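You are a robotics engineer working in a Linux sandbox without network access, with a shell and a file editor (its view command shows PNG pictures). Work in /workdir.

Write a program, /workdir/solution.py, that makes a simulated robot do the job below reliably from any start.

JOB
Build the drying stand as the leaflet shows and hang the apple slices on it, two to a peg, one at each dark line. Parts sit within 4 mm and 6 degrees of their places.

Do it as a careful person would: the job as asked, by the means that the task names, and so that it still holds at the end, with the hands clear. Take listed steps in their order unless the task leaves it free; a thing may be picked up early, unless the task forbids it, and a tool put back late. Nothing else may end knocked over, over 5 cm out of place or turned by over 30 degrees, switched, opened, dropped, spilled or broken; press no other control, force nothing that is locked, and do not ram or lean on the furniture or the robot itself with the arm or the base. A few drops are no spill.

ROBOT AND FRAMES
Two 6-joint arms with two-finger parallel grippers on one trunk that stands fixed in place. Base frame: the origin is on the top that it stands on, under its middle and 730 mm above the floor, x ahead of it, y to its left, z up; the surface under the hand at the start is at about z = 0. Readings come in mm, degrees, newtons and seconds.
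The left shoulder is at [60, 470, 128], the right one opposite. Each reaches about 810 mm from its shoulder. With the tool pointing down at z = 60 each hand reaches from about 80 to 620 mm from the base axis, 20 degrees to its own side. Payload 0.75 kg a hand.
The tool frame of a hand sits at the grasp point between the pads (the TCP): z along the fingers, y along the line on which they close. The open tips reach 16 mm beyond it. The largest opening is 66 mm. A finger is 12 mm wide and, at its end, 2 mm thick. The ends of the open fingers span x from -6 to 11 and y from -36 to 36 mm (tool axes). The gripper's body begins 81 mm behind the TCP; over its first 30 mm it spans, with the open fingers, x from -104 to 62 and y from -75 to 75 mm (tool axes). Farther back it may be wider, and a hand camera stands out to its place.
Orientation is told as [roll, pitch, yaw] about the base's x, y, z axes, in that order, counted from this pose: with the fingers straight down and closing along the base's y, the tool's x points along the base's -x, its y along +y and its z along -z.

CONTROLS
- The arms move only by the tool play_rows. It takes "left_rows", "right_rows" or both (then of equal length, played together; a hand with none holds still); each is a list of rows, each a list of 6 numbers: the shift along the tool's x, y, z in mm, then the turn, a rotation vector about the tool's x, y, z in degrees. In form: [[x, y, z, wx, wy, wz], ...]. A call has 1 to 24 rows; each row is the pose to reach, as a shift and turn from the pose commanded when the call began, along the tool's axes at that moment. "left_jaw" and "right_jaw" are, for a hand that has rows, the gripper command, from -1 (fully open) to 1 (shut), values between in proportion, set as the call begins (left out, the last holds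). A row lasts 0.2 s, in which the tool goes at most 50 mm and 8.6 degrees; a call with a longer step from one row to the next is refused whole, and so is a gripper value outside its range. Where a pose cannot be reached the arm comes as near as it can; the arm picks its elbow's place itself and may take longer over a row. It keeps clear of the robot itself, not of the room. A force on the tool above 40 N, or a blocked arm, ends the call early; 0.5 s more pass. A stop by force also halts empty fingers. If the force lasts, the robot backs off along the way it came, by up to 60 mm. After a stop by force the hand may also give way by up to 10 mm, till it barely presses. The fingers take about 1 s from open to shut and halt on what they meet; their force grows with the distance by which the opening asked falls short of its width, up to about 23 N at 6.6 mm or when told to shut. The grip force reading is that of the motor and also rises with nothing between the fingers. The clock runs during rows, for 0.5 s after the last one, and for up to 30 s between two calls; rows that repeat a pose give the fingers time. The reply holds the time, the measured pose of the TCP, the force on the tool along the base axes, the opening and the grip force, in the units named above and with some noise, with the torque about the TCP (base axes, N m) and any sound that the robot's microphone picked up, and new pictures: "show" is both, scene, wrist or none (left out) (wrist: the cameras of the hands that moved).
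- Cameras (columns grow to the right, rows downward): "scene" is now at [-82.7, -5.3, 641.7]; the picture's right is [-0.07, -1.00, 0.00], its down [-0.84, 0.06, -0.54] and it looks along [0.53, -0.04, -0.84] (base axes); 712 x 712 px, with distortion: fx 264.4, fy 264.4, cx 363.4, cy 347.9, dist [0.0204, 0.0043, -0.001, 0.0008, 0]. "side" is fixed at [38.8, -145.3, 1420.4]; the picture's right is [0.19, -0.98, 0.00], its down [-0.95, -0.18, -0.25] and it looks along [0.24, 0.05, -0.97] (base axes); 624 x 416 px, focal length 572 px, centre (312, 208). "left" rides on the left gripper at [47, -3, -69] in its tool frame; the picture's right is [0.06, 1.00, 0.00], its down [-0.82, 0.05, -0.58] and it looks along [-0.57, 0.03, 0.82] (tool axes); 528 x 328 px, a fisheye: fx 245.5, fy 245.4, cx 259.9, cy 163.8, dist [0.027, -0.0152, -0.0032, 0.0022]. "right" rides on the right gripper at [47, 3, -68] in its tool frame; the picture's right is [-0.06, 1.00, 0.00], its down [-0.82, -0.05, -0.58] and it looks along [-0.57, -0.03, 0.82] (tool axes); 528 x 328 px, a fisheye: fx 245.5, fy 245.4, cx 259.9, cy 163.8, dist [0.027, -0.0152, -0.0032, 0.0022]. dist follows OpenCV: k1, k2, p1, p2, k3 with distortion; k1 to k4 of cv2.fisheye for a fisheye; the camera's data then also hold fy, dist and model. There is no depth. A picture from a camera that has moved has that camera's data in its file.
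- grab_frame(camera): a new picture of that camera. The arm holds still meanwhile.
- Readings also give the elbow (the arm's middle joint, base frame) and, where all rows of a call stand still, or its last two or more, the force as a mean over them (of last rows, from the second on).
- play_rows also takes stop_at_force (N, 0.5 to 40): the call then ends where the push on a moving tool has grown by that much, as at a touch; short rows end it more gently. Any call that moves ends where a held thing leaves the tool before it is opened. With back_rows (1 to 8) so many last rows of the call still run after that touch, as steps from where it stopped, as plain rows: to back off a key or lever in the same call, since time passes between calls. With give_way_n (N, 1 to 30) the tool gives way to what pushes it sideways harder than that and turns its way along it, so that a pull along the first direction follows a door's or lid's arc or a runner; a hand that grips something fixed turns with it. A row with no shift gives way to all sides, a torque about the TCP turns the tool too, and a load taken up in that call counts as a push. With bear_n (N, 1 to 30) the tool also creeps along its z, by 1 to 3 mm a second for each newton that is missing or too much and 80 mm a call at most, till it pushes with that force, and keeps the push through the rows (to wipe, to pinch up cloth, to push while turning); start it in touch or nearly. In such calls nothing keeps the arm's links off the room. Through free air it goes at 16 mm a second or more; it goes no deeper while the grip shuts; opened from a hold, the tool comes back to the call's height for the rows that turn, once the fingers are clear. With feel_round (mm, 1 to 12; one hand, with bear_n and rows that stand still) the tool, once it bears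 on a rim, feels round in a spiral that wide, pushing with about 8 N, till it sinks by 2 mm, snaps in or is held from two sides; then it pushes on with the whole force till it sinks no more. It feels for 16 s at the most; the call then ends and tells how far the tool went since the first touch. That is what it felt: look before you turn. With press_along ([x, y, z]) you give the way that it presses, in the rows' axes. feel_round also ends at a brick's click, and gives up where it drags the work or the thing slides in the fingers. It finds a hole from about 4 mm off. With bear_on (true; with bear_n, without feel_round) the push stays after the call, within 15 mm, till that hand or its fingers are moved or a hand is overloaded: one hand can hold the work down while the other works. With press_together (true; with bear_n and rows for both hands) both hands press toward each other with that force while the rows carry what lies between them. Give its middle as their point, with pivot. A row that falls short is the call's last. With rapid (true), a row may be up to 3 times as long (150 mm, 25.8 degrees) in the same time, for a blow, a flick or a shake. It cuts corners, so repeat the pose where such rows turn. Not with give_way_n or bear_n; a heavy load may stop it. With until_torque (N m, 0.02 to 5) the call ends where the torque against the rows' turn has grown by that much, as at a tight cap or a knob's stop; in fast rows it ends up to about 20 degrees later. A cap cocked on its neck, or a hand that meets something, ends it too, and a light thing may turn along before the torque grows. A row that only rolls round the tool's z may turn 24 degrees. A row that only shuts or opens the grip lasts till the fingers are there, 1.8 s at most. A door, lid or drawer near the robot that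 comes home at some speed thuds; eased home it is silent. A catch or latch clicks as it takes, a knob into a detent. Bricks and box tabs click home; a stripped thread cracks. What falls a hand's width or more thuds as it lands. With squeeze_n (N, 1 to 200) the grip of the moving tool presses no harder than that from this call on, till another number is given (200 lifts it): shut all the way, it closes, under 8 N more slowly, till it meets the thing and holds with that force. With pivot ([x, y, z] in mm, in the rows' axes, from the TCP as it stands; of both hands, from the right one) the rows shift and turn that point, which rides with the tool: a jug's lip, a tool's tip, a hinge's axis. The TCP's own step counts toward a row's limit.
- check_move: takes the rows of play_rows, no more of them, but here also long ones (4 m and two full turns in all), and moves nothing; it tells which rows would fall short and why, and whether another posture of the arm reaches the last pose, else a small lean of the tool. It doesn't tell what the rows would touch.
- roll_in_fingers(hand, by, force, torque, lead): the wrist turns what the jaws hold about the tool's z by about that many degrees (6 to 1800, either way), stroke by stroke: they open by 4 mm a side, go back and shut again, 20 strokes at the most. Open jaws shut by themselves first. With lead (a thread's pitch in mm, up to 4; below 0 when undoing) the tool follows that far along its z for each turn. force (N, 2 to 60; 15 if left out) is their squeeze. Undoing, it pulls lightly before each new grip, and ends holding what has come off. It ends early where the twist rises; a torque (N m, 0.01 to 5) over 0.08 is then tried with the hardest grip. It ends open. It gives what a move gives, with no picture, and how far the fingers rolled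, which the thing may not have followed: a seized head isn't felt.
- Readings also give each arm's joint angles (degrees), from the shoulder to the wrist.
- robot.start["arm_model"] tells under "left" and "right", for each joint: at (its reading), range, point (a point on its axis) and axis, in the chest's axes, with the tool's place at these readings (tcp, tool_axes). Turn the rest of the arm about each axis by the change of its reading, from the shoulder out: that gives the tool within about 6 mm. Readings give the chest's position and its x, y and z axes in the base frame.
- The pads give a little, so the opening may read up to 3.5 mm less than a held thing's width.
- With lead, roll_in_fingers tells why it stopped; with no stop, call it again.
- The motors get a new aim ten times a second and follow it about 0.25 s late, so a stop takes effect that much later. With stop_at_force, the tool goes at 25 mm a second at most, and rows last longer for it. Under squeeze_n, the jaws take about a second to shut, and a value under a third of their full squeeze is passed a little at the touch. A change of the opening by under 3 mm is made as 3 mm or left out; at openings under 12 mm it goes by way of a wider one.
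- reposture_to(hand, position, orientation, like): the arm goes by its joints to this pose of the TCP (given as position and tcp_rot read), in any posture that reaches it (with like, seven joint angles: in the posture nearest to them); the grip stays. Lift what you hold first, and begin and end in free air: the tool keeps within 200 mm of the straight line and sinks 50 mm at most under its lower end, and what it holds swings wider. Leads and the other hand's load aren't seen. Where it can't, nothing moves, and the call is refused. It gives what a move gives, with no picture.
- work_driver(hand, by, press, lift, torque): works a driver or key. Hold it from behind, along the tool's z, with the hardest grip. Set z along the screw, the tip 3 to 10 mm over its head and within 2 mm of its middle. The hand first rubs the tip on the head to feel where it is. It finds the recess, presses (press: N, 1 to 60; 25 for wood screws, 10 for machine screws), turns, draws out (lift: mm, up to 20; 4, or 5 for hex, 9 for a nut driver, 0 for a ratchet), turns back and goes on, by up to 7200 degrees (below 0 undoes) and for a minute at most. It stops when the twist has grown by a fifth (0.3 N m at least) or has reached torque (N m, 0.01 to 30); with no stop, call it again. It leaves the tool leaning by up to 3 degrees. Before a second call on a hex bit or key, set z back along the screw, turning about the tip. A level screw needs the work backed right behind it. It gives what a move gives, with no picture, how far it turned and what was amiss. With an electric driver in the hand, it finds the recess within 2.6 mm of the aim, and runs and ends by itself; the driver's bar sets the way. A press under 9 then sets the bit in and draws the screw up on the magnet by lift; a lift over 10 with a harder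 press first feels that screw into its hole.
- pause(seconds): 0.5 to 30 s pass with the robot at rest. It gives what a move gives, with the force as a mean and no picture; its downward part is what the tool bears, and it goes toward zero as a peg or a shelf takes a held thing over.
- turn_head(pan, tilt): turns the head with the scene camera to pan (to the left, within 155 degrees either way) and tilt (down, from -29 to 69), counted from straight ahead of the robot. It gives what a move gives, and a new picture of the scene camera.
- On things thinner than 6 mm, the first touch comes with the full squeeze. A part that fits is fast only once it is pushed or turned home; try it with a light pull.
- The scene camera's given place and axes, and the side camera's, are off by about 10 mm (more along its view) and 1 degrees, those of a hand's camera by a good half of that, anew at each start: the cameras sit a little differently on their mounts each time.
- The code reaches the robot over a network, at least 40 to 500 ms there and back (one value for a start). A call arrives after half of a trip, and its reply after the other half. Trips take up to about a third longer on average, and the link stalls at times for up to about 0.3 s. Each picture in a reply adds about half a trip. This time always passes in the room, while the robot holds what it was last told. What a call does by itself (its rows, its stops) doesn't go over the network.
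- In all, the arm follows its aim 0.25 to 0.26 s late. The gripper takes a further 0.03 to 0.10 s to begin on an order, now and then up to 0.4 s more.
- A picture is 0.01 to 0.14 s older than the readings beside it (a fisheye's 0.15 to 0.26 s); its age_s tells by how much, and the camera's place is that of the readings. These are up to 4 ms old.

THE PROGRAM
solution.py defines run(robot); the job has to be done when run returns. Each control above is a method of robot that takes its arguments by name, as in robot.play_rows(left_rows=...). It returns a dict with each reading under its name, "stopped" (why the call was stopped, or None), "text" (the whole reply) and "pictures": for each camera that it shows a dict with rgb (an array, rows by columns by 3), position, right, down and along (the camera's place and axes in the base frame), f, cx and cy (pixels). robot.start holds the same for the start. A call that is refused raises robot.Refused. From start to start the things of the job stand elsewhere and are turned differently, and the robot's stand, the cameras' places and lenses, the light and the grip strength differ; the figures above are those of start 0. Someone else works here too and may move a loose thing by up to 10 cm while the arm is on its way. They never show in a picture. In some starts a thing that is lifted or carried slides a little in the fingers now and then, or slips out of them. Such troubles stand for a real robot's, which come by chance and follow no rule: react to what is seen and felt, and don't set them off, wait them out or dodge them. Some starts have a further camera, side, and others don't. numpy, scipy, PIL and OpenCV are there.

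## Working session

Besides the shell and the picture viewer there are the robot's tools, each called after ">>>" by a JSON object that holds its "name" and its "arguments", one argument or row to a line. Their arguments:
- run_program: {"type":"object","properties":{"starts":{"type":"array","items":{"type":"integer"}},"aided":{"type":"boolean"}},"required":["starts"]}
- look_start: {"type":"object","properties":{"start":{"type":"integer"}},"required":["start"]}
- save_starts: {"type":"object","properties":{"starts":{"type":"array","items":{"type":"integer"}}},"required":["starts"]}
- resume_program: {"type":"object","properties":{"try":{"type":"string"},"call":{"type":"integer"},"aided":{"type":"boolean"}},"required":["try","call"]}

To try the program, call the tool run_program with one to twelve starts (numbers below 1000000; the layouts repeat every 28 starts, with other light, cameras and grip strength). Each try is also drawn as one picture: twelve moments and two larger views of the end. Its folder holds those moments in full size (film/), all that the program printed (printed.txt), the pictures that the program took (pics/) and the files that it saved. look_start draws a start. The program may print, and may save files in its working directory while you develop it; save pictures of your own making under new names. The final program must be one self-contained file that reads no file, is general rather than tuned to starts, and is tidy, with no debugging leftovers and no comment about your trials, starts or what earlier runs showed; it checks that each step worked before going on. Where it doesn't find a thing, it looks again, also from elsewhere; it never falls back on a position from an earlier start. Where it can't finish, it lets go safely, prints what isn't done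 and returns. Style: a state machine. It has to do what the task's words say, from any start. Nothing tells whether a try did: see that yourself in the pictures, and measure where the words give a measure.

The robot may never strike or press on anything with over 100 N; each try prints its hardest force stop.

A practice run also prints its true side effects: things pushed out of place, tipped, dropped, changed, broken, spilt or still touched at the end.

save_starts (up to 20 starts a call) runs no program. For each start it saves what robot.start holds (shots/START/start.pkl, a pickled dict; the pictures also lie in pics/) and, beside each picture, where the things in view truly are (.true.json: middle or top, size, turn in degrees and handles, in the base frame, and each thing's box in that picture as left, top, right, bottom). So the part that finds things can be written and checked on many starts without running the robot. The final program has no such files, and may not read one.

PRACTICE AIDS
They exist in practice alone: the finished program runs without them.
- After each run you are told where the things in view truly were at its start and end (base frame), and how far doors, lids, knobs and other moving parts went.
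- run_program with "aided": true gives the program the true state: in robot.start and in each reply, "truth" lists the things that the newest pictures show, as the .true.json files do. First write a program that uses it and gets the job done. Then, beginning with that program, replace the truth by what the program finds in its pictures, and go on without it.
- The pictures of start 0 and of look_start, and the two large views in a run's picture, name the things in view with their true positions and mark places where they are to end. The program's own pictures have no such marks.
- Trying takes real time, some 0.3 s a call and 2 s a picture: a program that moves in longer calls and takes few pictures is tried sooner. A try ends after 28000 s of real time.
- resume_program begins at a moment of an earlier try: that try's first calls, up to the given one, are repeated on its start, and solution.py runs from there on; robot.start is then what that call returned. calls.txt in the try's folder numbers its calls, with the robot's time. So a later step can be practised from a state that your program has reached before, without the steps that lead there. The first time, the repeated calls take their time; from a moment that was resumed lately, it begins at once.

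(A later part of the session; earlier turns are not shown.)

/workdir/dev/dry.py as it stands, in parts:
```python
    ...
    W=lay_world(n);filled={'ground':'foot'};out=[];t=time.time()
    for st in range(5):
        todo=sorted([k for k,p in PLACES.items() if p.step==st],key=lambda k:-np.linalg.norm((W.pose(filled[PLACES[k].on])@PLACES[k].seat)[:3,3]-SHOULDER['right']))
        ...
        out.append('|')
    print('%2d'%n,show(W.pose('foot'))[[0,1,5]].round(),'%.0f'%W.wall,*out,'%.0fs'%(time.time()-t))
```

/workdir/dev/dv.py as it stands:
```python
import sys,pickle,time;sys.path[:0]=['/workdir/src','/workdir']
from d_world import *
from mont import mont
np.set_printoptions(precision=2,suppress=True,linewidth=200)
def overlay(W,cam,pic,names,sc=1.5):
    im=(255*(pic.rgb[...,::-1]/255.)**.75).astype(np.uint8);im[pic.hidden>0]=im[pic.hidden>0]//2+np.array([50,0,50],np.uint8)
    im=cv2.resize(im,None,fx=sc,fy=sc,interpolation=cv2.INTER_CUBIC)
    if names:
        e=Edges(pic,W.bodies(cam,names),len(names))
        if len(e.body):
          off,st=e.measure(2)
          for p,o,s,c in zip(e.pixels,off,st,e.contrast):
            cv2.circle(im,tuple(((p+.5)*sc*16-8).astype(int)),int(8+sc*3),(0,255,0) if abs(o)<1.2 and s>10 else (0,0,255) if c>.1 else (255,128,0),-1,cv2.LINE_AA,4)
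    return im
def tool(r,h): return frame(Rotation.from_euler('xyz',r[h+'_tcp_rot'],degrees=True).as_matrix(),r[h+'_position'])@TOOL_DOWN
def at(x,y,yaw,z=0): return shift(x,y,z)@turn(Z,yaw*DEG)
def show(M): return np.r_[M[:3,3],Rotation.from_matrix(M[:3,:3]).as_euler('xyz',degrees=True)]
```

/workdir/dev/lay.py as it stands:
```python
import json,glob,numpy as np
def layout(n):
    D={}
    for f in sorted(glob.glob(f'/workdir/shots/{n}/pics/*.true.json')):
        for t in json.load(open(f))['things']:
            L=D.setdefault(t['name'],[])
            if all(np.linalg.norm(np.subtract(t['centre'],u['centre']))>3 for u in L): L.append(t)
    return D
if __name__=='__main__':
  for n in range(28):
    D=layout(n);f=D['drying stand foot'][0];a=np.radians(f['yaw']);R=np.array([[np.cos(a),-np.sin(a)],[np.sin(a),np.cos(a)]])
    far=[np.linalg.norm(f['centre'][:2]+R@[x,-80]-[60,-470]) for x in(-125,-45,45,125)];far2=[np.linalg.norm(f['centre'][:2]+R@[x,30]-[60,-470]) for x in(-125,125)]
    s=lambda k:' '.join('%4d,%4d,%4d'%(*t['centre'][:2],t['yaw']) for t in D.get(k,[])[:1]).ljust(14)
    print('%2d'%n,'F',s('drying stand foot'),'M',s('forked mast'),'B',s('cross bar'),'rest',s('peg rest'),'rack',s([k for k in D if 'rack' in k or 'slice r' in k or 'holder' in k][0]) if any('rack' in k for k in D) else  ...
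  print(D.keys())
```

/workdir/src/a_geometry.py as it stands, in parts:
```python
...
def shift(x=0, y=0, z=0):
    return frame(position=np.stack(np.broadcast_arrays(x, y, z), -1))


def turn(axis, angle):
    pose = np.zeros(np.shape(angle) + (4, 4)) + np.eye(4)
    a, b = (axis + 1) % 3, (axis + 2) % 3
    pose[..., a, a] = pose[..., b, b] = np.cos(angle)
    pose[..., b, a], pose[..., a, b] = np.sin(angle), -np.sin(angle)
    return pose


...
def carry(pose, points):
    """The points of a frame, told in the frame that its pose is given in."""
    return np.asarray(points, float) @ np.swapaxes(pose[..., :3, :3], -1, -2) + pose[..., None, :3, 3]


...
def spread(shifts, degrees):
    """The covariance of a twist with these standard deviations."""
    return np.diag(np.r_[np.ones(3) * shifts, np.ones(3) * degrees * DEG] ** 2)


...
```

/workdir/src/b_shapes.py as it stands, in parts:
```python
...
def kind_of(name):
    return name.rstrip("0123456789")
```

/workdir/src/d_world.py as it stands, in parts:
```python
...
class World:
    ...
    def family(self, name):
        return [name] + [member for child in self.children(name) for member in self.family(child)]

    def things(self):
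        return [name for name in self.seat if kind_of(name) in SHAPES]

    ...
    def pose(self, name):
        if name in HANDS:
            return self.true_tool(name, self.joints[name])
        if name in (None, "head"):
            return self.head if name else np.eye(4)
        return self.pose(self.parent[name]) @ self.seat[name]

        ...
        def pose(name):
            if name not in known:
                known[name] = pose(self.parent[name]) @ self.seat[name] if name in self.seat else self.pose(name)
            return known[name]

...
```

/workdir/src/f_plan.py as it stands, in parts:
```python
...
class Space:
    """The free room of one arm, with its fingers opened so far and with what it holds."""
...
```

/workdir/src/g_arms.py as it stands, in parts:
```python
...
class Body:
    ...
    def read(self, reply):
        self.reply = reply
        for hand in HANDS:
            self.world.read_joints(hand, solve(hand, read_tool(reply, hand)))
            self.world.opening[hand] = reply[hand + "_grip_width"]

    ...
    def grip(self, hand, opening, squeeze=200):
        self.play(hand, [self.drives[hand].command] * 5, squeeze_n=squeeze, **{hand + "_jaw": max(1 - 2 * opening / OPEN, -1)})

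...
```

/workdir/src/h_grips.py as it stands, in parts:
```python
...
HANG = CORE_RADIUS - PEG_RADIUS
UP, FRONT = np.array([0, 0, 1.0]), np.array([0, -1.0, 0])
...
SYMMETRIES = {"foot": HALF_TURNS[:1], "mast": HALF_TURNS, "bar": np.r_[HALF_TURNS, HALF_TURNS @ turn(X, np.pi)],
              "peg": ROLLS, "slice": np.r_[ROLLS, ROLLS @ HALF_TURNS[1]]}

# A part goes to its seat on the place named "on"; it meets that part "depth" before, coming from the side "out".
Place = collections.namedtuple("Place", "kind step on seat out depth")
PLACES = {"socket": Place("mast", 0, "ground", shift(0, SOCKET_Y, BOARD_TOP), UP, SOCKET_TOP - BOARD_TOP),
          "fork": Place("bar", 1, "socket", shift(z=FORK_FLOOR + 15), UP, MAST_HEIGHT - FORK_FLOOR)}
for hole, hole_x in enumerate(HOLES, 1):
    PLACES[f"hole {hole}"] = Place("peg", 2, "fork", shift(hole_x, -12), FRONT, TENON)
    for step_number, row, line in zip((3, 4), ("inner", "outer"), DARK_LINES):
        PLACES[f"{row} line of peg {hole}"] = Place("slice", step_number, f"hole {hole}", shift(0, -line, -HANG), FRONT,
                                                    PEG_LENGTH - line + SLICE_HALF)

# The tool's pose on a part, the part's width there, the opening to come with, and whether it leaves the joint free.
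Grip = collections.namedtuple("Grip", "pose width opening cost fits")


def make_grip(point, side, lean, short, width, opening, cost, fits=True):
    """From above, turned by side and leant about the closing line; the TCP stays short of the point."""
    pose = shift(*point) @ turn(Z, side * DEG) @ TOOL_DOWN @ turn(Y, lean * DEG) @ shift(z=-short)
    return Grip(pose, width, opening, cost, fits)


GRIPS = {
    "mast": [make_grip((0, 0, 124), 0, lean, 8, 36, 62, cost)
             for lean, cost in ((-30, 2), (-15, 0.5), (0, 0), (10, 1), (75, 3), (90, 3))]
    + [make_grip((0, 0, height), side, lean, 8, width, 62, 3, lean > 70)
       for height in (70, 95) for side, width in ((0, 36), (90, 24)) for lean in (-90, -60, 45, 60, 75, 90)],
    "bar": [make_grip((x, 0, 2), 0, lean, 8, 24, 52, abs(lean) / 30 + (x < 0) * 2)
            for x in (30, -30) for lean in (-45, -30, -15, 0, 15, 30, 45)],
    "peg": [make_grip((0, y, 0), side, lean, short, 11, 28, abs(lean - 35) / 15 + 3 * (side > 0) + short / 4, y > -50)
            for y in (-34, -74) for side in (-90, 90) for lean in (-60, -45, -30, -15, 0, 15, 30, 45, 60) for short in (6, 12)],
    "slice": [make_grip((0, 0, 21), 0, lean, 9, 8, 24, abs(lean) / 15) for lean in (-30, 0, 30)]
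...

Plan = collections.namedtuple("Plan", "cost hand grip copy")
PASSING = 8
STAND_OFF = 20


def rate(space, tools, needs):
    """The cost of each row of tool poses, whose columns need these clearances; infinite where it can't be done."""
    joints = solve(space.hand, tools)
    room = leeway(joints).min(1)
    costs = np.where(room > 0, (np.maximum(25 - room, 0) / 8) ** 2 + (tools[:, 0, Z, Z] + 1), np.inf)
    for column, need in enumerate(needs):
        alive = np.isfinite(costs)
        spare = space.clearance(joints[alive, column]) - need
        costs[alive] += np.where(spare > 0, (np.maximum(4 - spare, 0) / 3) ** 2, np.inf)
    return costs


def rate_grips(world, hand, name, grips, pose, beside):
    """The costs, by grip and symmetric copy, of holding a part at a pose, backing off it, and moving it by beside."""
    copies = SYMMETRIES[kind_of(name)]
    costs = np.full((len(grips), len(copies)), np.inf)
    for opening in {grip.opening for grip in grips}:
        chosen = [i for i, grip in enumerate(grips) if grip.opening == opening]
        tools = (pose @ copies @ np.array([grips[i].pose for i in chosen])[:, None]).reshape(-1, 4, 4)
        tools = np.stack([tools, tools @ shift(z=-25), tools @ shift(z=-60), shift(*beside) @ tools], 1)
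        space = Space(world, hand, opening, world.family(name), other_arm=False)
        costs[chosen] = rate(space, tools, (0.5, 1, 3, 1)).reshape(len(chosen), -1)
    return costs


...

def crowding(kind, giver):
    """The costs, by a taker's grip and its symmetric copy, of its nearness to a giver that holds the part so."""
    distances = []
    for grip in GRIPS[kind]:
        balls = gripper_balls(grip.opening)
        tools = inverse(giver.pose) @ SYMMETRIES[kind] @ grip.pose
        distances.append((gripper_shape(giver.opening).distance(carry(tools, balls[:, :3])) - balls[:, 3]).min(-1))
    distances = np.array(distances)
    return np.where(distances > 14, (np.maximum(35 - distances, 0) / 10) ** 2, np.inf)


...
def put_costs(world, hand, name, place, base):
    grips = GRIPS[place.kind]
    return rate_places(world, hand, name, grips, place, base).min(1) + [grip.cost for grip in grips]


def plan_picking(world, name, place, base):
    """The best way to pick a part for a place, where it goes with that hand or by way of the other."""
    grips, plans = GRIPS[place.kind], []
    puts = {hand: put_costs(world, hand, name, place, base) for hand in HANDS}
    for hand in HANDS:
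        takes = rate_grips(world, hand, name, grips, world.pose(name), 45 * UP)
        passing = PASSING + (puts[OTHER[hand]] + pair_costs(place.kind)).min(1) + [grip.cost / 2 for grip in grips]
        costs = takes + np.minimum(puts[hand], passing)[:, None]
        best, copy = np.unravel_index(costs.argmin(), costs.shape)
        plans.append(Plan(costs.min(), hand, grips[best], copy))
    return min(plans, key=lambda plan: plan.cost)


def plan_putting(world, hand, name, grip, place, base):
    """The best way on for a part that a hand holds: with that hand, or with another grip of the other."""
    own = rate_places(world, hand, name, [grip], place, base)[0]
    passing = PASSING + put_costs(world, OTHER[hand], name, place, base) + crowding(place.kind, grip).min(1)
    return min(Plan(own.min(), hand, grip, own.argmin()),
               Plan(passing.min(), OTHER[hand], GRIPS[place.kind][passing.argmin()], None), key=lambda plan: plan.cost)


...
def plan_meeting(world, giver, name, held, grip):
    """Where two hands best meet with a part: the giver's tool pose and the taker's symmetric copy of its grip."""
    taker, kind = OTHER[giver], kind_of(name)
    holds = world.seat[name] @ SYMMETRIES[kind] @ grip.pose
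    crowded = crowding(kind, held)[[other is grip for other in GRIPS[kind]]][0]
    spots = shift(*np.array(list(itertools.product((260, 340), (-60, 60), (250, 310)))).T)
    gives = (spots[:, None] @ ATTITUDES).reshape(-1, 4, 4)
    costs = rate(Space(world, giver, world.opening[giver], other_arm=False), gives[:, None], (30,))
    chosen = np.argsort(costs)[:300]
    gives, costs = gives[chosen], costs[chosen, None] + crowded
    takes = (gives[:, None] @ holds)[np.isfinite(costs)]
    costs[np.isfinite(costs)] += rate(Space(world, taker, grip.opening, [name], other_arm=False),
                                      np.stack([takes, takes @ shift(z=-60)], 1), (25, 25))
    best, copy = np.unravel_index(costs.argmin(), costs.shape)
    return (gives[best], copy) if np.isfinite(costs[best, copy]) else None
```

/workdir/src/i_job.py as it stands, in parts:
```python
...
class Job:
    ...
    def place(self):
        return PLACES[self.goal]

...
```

```bash
cd /workdir; cp -r src src_ctx4; python - <<'E'
import re
p='src/h_grips.py';s=open(p).read()
old=s[s.index('# A part goes to its seat'):s.index('# The tool\'s pose on a part')]
new='''# A part goes to its seat on the place named "on"; it meets that part "depth" before, coming from the side "out".
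# It first stops "aside" of that line where it would hide its place from the hand's camera.
Place = collections.namedtuple("Place", "kind on seat out depth aside", defaults=[np.zeros(3)])
PLACES = {"socket": Place("mast", "ground", shift(0, SOCKET_Y, BOARD_TOP), UP, SOCKET_TOP - BOARD_TOP),
          "fork": Place("bar", "socket", shift(z=FORK_FLOOR + 15), UP, MAST_HEIGHT - FORK_FLOOR, 30 * FRONT)}
for hole, hole_x in enumerate(HOLES, 1):
    PLACES[f"hole {hole}"] = Place("peg", "fork", shift(hole_x, -12), FRONT, TENON)
    for row, line in zip(("inner", "outer"), DARK_LINES):
        PLACES[f"{row} line of peg {hole}"] = Place("slice", f"hole {hole}", shift(0, -line, -HANG), FRONT,
                                                    PEG_LENGTH - line + SLICE_HALF)
STAND_OFF = 20
SLANTS = collections.defaultdict(lambda: (0,), slice=(0, -20, 20))


def working_order(foot):
    """The places in the leaflet's order. The pegs take turns so that the bar stays in balance, far ones early."""
    first, last = np.linalg.norm(carry(foot, [(HOLES[0], 0, 0), (HOLES[-1], 0, 0)]) - SHOULDER["right"], axis=1)
    holes = (3, 1, 4, 2) if first > last else (2, 4, 1, 3)
    return ["socket", "fork"] + [f"{row} {hole}" for row in ("hole", "inner line of peg", "outer line of peg")
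                                 for hole in holes]


def way_in(place, copy, slant, out):
    """A part's pose on its base while it is so far out. A slice is held clear of its peg, and may start slanted."""
    offset = place.out * out + place.aside * (out >= place.depth + STAND_OFF) + UP * HANG * (place.kind == "slice")
    return shift(*offset) @ place.seat @ copy @ turn(X, slant * DEG * np.clip(out / place.depth, 0, 1))


'''
s=s.replace(old,new)
old=s[s.index('Plan = collections'):s.index('def rate(')]
s=s.replace(old,'''Plan = collections.namedtuple("Plan", "cost hand grip copy slant", defaults=[None, 0])
PASSING = 8


''')
old=s[s.index('def rate_grips'):s.index('def crowding')]
new='''def rate_grips(world, hand, name, grips, poses):
    """The costs, by grip and row of poses, of holding a part at each pose of a row.

    The hand backs off from the first pose; the last one need only be within reach.
    """
    costs = np.full((len(grips), len(poses)), np.inf)
    for opening in {grip.opening for grip in grips}:
        chosen = [i for i, grip in enumerate(grips) if grip.opening == opening]
        tools = (poses @ np.array([grips[i].pose for i in chosen])[:, None, None]).reshape(-1, *poses.shape[1:])
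        tools = np.concatenate([tools[:, :1] @ shift(z=np.array([-25, -60])), tools], 1)
        space = Space(world, hand, opening, world.family(name), other_arm=False)
        costs[chosen] = rate(space, tools, (1, 3) + (0.5,) * (poses.shape[1] - 1)).reshape(len(chosen), -1)
    return costs


def rate_takes(world, hand, name, grips):
    """The costs, by grip and symmetric copy, of lifting a part from where it is."""
    lifts = shift(z=np.array([0, LIFT, -3]))
    return rate_grips(world, hand, name, grips, lifts @ (world.pose(name) @ SYMMETRIES[kind_of(name)])[:, None])


def rate_places(world, hand, name, grips, place, base):
    """The costs, by grip, slant and symmetric copy, of bringing a part home."""
    costs = []
    for slant in SLANTS[place.kind]:
        poses = [base @ way_in(place, SYMMETRIES[place.kind], slant, out)
                 for out in (0, place.depth, place.depth + STAND_OFF, -8)]
        costs.append(rate_grips(world, hand, name, grips, np.stack(poses, 1)) + abs(slant) / 8)
    return np.stack(costs, 1) + np.array([0 if grip.fits else np.inf for grip in grips])[:, None, None]


'''
s=s.replace(old,new)
s=s.replace("PASSING = 8\n","PASSING, LIFT = 8, 45\n")
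s=s.replace("rate_places(world, hand, name, grips, place, base).min(1) + [","rate_places(world, hand, name, grips, place, base).min((1, 2)) + [")
s=s.replace("takes = rate_grips(world, hand, name, grips, world.pose(name), 45 * UP)","takes = rate_takes(world, hand, name, grips)")
s=s.replace("plans.append(Plan(costs.min(), hand, grips[best], copy))","plans.append(Plan(costs.min(), hand, grips[best], SYMMETRIES[place.kind][copy]))")
s=s.replace('''    return min(Plan(own.min(), hand, grip, own.argmin()),
               Plan(passing.min(), OTHER[hand], GRIPS[place.kind][passing.argmin()], None), key=lambda plan: plan.cost)
''','''    slant, copy = np.unravel_index(own.argmin(), own.shape)
    return min(Plan(own.min(), hand, grip, SYMMETRIES[place.kind][copy], SLANTS[place.kind][slant]),
               Plan(passing.min(), OTHER[hand], GRIPS[place.kind][passing.argmin()]), key=lambda plan: plan.cost)
''')
s=s.replace("return (gives[best], copy) if","return (gives[best], SYMMETRIES[kind][copy]) if")
open(p,'w').write(s)
p='dev/dry.py';s=open(p).read()
old=s[s.index("    for st in range(5):"):s.index("    print('%2d'")]
s=s.replace(old,'''    for i,k in enumerate(working_order(W.pose('foot'))):
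            p=PLACES[k];names=[m for m in W.things() if kind_of(m)==p.kind and m not in filled.values()]
            names.sort(key=lambda m:np.linalg.norm(W.pose(m)[:3,3]-SHOULDER['right']))
            m=names[0];pl=plan_picking(W,m,p,W.pose(filled[p.on]))
            pp=plan_putting(W,pl.hand,m,pl.grip,p,W.pose(filled[p.on]))
            out.append('%s%s%s%.0f'%(pl.hand[0].upper(),'>'*(pp.hand!=pl.hand),'/'*(pp.slant!=0),pl.cost));W.put(m,filled[p.on],p.seat,spread(1,1));filled[k]=m
            if i%4==1: out.append('|')
''')
open(p,'w').write(s)
E
cd dev; time python dry.py
```

```text
 0 [ 497. -120.  180.] 801 L>15 R1 | R3 R17 R3 R8 | R0 R/3 R0 R2 | R0 R/5 R0 R2 | 16s
 1 [ 461. -122.  -97.] 808 R2 R1 | R4 L3 L>16 L4 | R0 R0 R0 R0 | R0 R0 R0 R0 | 5s
 2 [ 476. -133. -176.] 687 R1 R1 | R3 R9 L4 R8 | R0 R/3 R0 R2 | R0 R/3 R0 R2 | 4s
 3 [ 479. -190.    3.] 720 R1 R1 | R4 R9 L>15 L>15 | R1 R0 R0 R0 | R0 R0 R0 R0 | 4s
 4 [ 467. -132.   -2.] 722 L14 R1 | R3 R3 R3 R5 | R0 R0 R0 R0 | R0 R0 R0 R0 | 4s
 5 [ 413. -188. -179.] 765 R1 R0 | L6 R9 L5 L>15 | R0 R0 R0 R0 | R0 R0 R0 R0 | 4s
 6 [ 444. -126.  -84.] 857 R2 R1 | R5 L3 L>16 L3 | R0 R0 R0 R0 | R0 R0 R0 R0 | 4s
 7 [ 392. -165.  166.] 758 L>15 R0 | R3 R3 L3 R9 | R0 R0 R0 R0 | R0 R0 R0 R0 | 4s
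 8 [ 533. -207. -167.] 797 R1 R1 | R5 R9 L>16 L>16 | R0 R0 R0 R0 | R0 R0 R0 R0 | 4s
 9 [ 455. -136.  -95.] 856 R3 R1 | R6 L3 L>16 L6 | R0 R0 R0 R0 | R0 R0 R0 R0 | 4s
10 [441. -90. -94.] 834 R5 R2 | L3 L3 L>16 L3 | R0 R0 R0 R0 | R0 R0 R0 R0 | 5s
11 [ 423. -174.  179.] 670 R2 R0 | R3 R7 L4 R7 | R0 R/3 R0 R0 | R0 R/3 R0 R0 | 4s
12 [ 315. -176.  -88.] 690 R0 R0 | R3 L3 R4 L3 | R2 R0 R0 R0 | R0 R0 R0 R0 | 5s
13 [ 353. -129.   86.] 773 L5 R4 | R10 L3 L>16 L6 | R0 R0 R0 R0 | R0 R0 R0 R0 | 5s
14 [ 397. -158.  104.] 759 R7 R0 | R12 L3 L>15 L6 | R0 R0 R0 R0 | R0 R0 R0 R0 | 5s
15 [ 552. -181. -173.] 842 R1 R1 | R5 Rinf L13 L>17 | R0 R/3 R0 R2 | R0 R/4 R0 R2 | 4s
16 [342. -53.   0.] 628 L3 L2 | L6 L>17 L6 L9 | R0 R0 R0 R0 | R0 R1 R0 R0 | 5s
17 [ 363. -134.  -96.] 754 L6 R0 | L3 L2 R10 L3 | R0 R0 R0 R0 | R0 R0 R0 R0 | 5s
18 [ 460. -133.  -90.] 831 R2 R1 | R3 L3 R12 L5 | R0 R0 R0 R0 | R0 R0 R0 R0 | 5s
19 [ 528. -124.   -2.] 756 L>17 R1 | R3 R4 R5 R7 | R0 R4 R0 R1 | R0 R0 R0 R0 | 4s
20 [ 392. -114.   96.] 809 R0 R0 | L>15 L3 L>16 L5 | R0 R0 R0 R0 | R0 R0 R0 R0 | 4s
21 [ 441. -151.  -87.] 822 R1 R1 | R6 L3 R12 L4 | R0 R0 R0 R0 | R0 R0 R0 R0 | 4s
22 [ 434. -222.    8.] 732 R15 R0 | R4 R6 R13 L>15 | R1 R0 R0 R0 | R0 R0 R0 R0 | 4s
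23 [ 403. -136.   87.] 746 R0 R2 | L>16 L3 L>15 L9 | R0 R0 R0 R0 | R0 R0 R0 R0 | 4s
24 [ 429. -169.  174.] 674 R1 R0 | L5 L>15 L4 L>15 | R1 R/3 R0 R0 | R0 R/3 R0 R0 | 4s
25 [ 568. -225. -171.] 852 R1 R3 | R4 Rinf R11 L>15 | R0 R/3 R0 R0 | R0 R/3 R0 R0 | 3s
26 [ 558. -209. -163.] 836 R1 R3 | R4 R10 R11 L>15 | R0 R1 R0 R0 | R0 R1 R0 R0 | 3s
27 [307. -44. -90.] 705 L2 R1 | L3 L3 L5 L4 | R0 R0 R0 R0 | R0 R0 R0 R0 | 5s
real	2m12.820s
user	2m11.830s
sys	0m0.535s
```

```bash
cd /workdir; python - <<'E'
p='src/h_grips.py';s=open(p).read()
old=s[s.index('def working_order'):s.index('def way_in')]
s=s.replace(old,'''def working_order(foot):
    """The places in the leaflet's order: far pegs first, and slices in turns that keep the bar in balance."""
    first, last = np.linalg.norm(carry(foot, [(HOLES[0], 0, 0), (HOLES[-1], 0, 0)]) - SHOULDER["right"], axis=1)
    holes = (1, 2, 3, 4) if first > last else (4, 3, 2, 1)
    return (["socket", "fork"] + [f"hole {hole}" for hole in holes]
            + [f"{row} line of peg {holes[i]}" for row in ("inner", "outer") for i in (2, 0, 3, 1)])


''')
open(p,'w').write(s)
E
cd dev; (python dry.py $(seq 0 13) > d1.txt & python dry.py $(seq 14 27) > d2.txt; wait); cat d1.txt d2.txt | cut -c1-70
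```

```text
 0 [ 497. -120.  180.] 801 L>15 R1 | R10 R3 R3 L4 | R0 R/3 R0 R2 | R0 
 1 [ 461. -122.  -97.] 808 R2 R1 | L3 L4 L>16 L>17 | R0 R0 R0 R0 | R0 
 2 [ 476. -133. -176.] 687 R1 R1 | R7 R4 R5 L5 | R0 R/3 R0 R2 | R0 R/3
 3 [ 479. -190.    3.] 720 R1 R1 | R4 R9 L>15 L>15 | R1 R0 R0 R0 | R0 
 4 [ 467. -132.   -2.] 722 L14 R1 | R3 R3 R3 R5 | R0 R0 R0 R0 | R0 R0 
 5 [ 413. -188. -179.] 765 R1 R0 | R8 R9 L6 L5 | R0 R0 R0 R0 | R0 R0 R
 6 [ 444. -126.  -84.] 857 R2 R1 | L3 L3 L>16 L>16 | R0 R0 R0 R0 | R0 
 7 [ 392. -165.  166.] 758 L>15 R0 | R3 R3 L4 L3 | R0 R0 R0 R0 | R0 R0
 8 [ 533. -207. -167.] 797 R1 R1 | R7 R8 L>16 L>16 | R0 R0 R0 R0 | R0 
 9 [ 455. -136.  -95.] 856 R3 R1 | L3 L5 L>16 L>16 | R0 R0 R0 R0 | R0 
10 [441. -90. -94.] 834 R5 R2 | L3 L3 L15 L>16 | R0 R0 R0 R0 | R0 R0 R
11 [ 423. -174.  179.] 670 R2 R0 | R5 R3 R5 L4 | R0 R/3 R0 R0 | R0 R/3
12 [ 315. -176.  -88.] 690 R0 R0 | L3 L3 R4 L>15 | R2 R0 R0 R0 | R0 R0
13 [ 353. -129.   86.] 773 L5 R4 | L4 L6 L>16 L>16 | R0 R0 R0 R0 | R0 
14 [ 397. -158.  104.] 759 R7 R0 | L3 L6 L>15 L>15 | R0 R0 R0 R0 | R0 
15 [ 552. -181. -173.] 842 R1 R1 | R7 R8 L>17 L13 | R0 R/3 R0 R2 | R0 
16 [342. -53.   0.] 628 L3 L2 | R13 L8 L6 L8 | R0 R0 R0 R0 | R0 R1 R0 
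17 [ 363. -134.  -96.] 754 L6 R0 | L2 L3 R10 L>15 | R0 R0 R0 R0 | R0 R
18 [ 460. -133.  -90.] 831 R2 R1 | L3 L5 R12 L>16 | R0 R0 R0 R0 | R0 R
19 [ 528. -124.   -2.] 756 L>17 R1 | R3 R3 R5 R7 | R0 R4 R0 R1 | R0 R0
20 [ 392. -114.   96.] 809 R0 R0 | L3 L5 L>16 L>16 | R0 R0 R0 R0 | R0 
21 [ 441. -151.  -87.] 822 R1 R1 | L3 L4 R12 L>15 | R0 R0 R0 R0 | R0 R
22 [ 434. -222.    8.] 732 R15 R0 | R4 R6 R13 L>15 | R1 R0 R0 R0 | R0 
23 [ 403. -136.   87.] 746 R0 R2 | L4 L9 L>15 L>15 | R0 R0 R0 R0 | R0 
24 [ 429. -169.  174.] 674 R1 R0 | R13 R5 L5 L4 | R1 R/3 R0 R0 | R0 R/
25 [ 568. -225. -171.] 852 R1 R3 | R8 R7 R11 L>15 | R0 R/3 R0 R0 | R0 
26 [ 558. -209. -163.] 836 R1 R3 | R5 R6 R11 L>15 | R0 R1 R0 R0 | R0 R
27 [307. -44. -90.] 705 L2 R1 | L3 L3 L3 L5 | R0 R0 R0 R0 | R0 R0 R0 R
```

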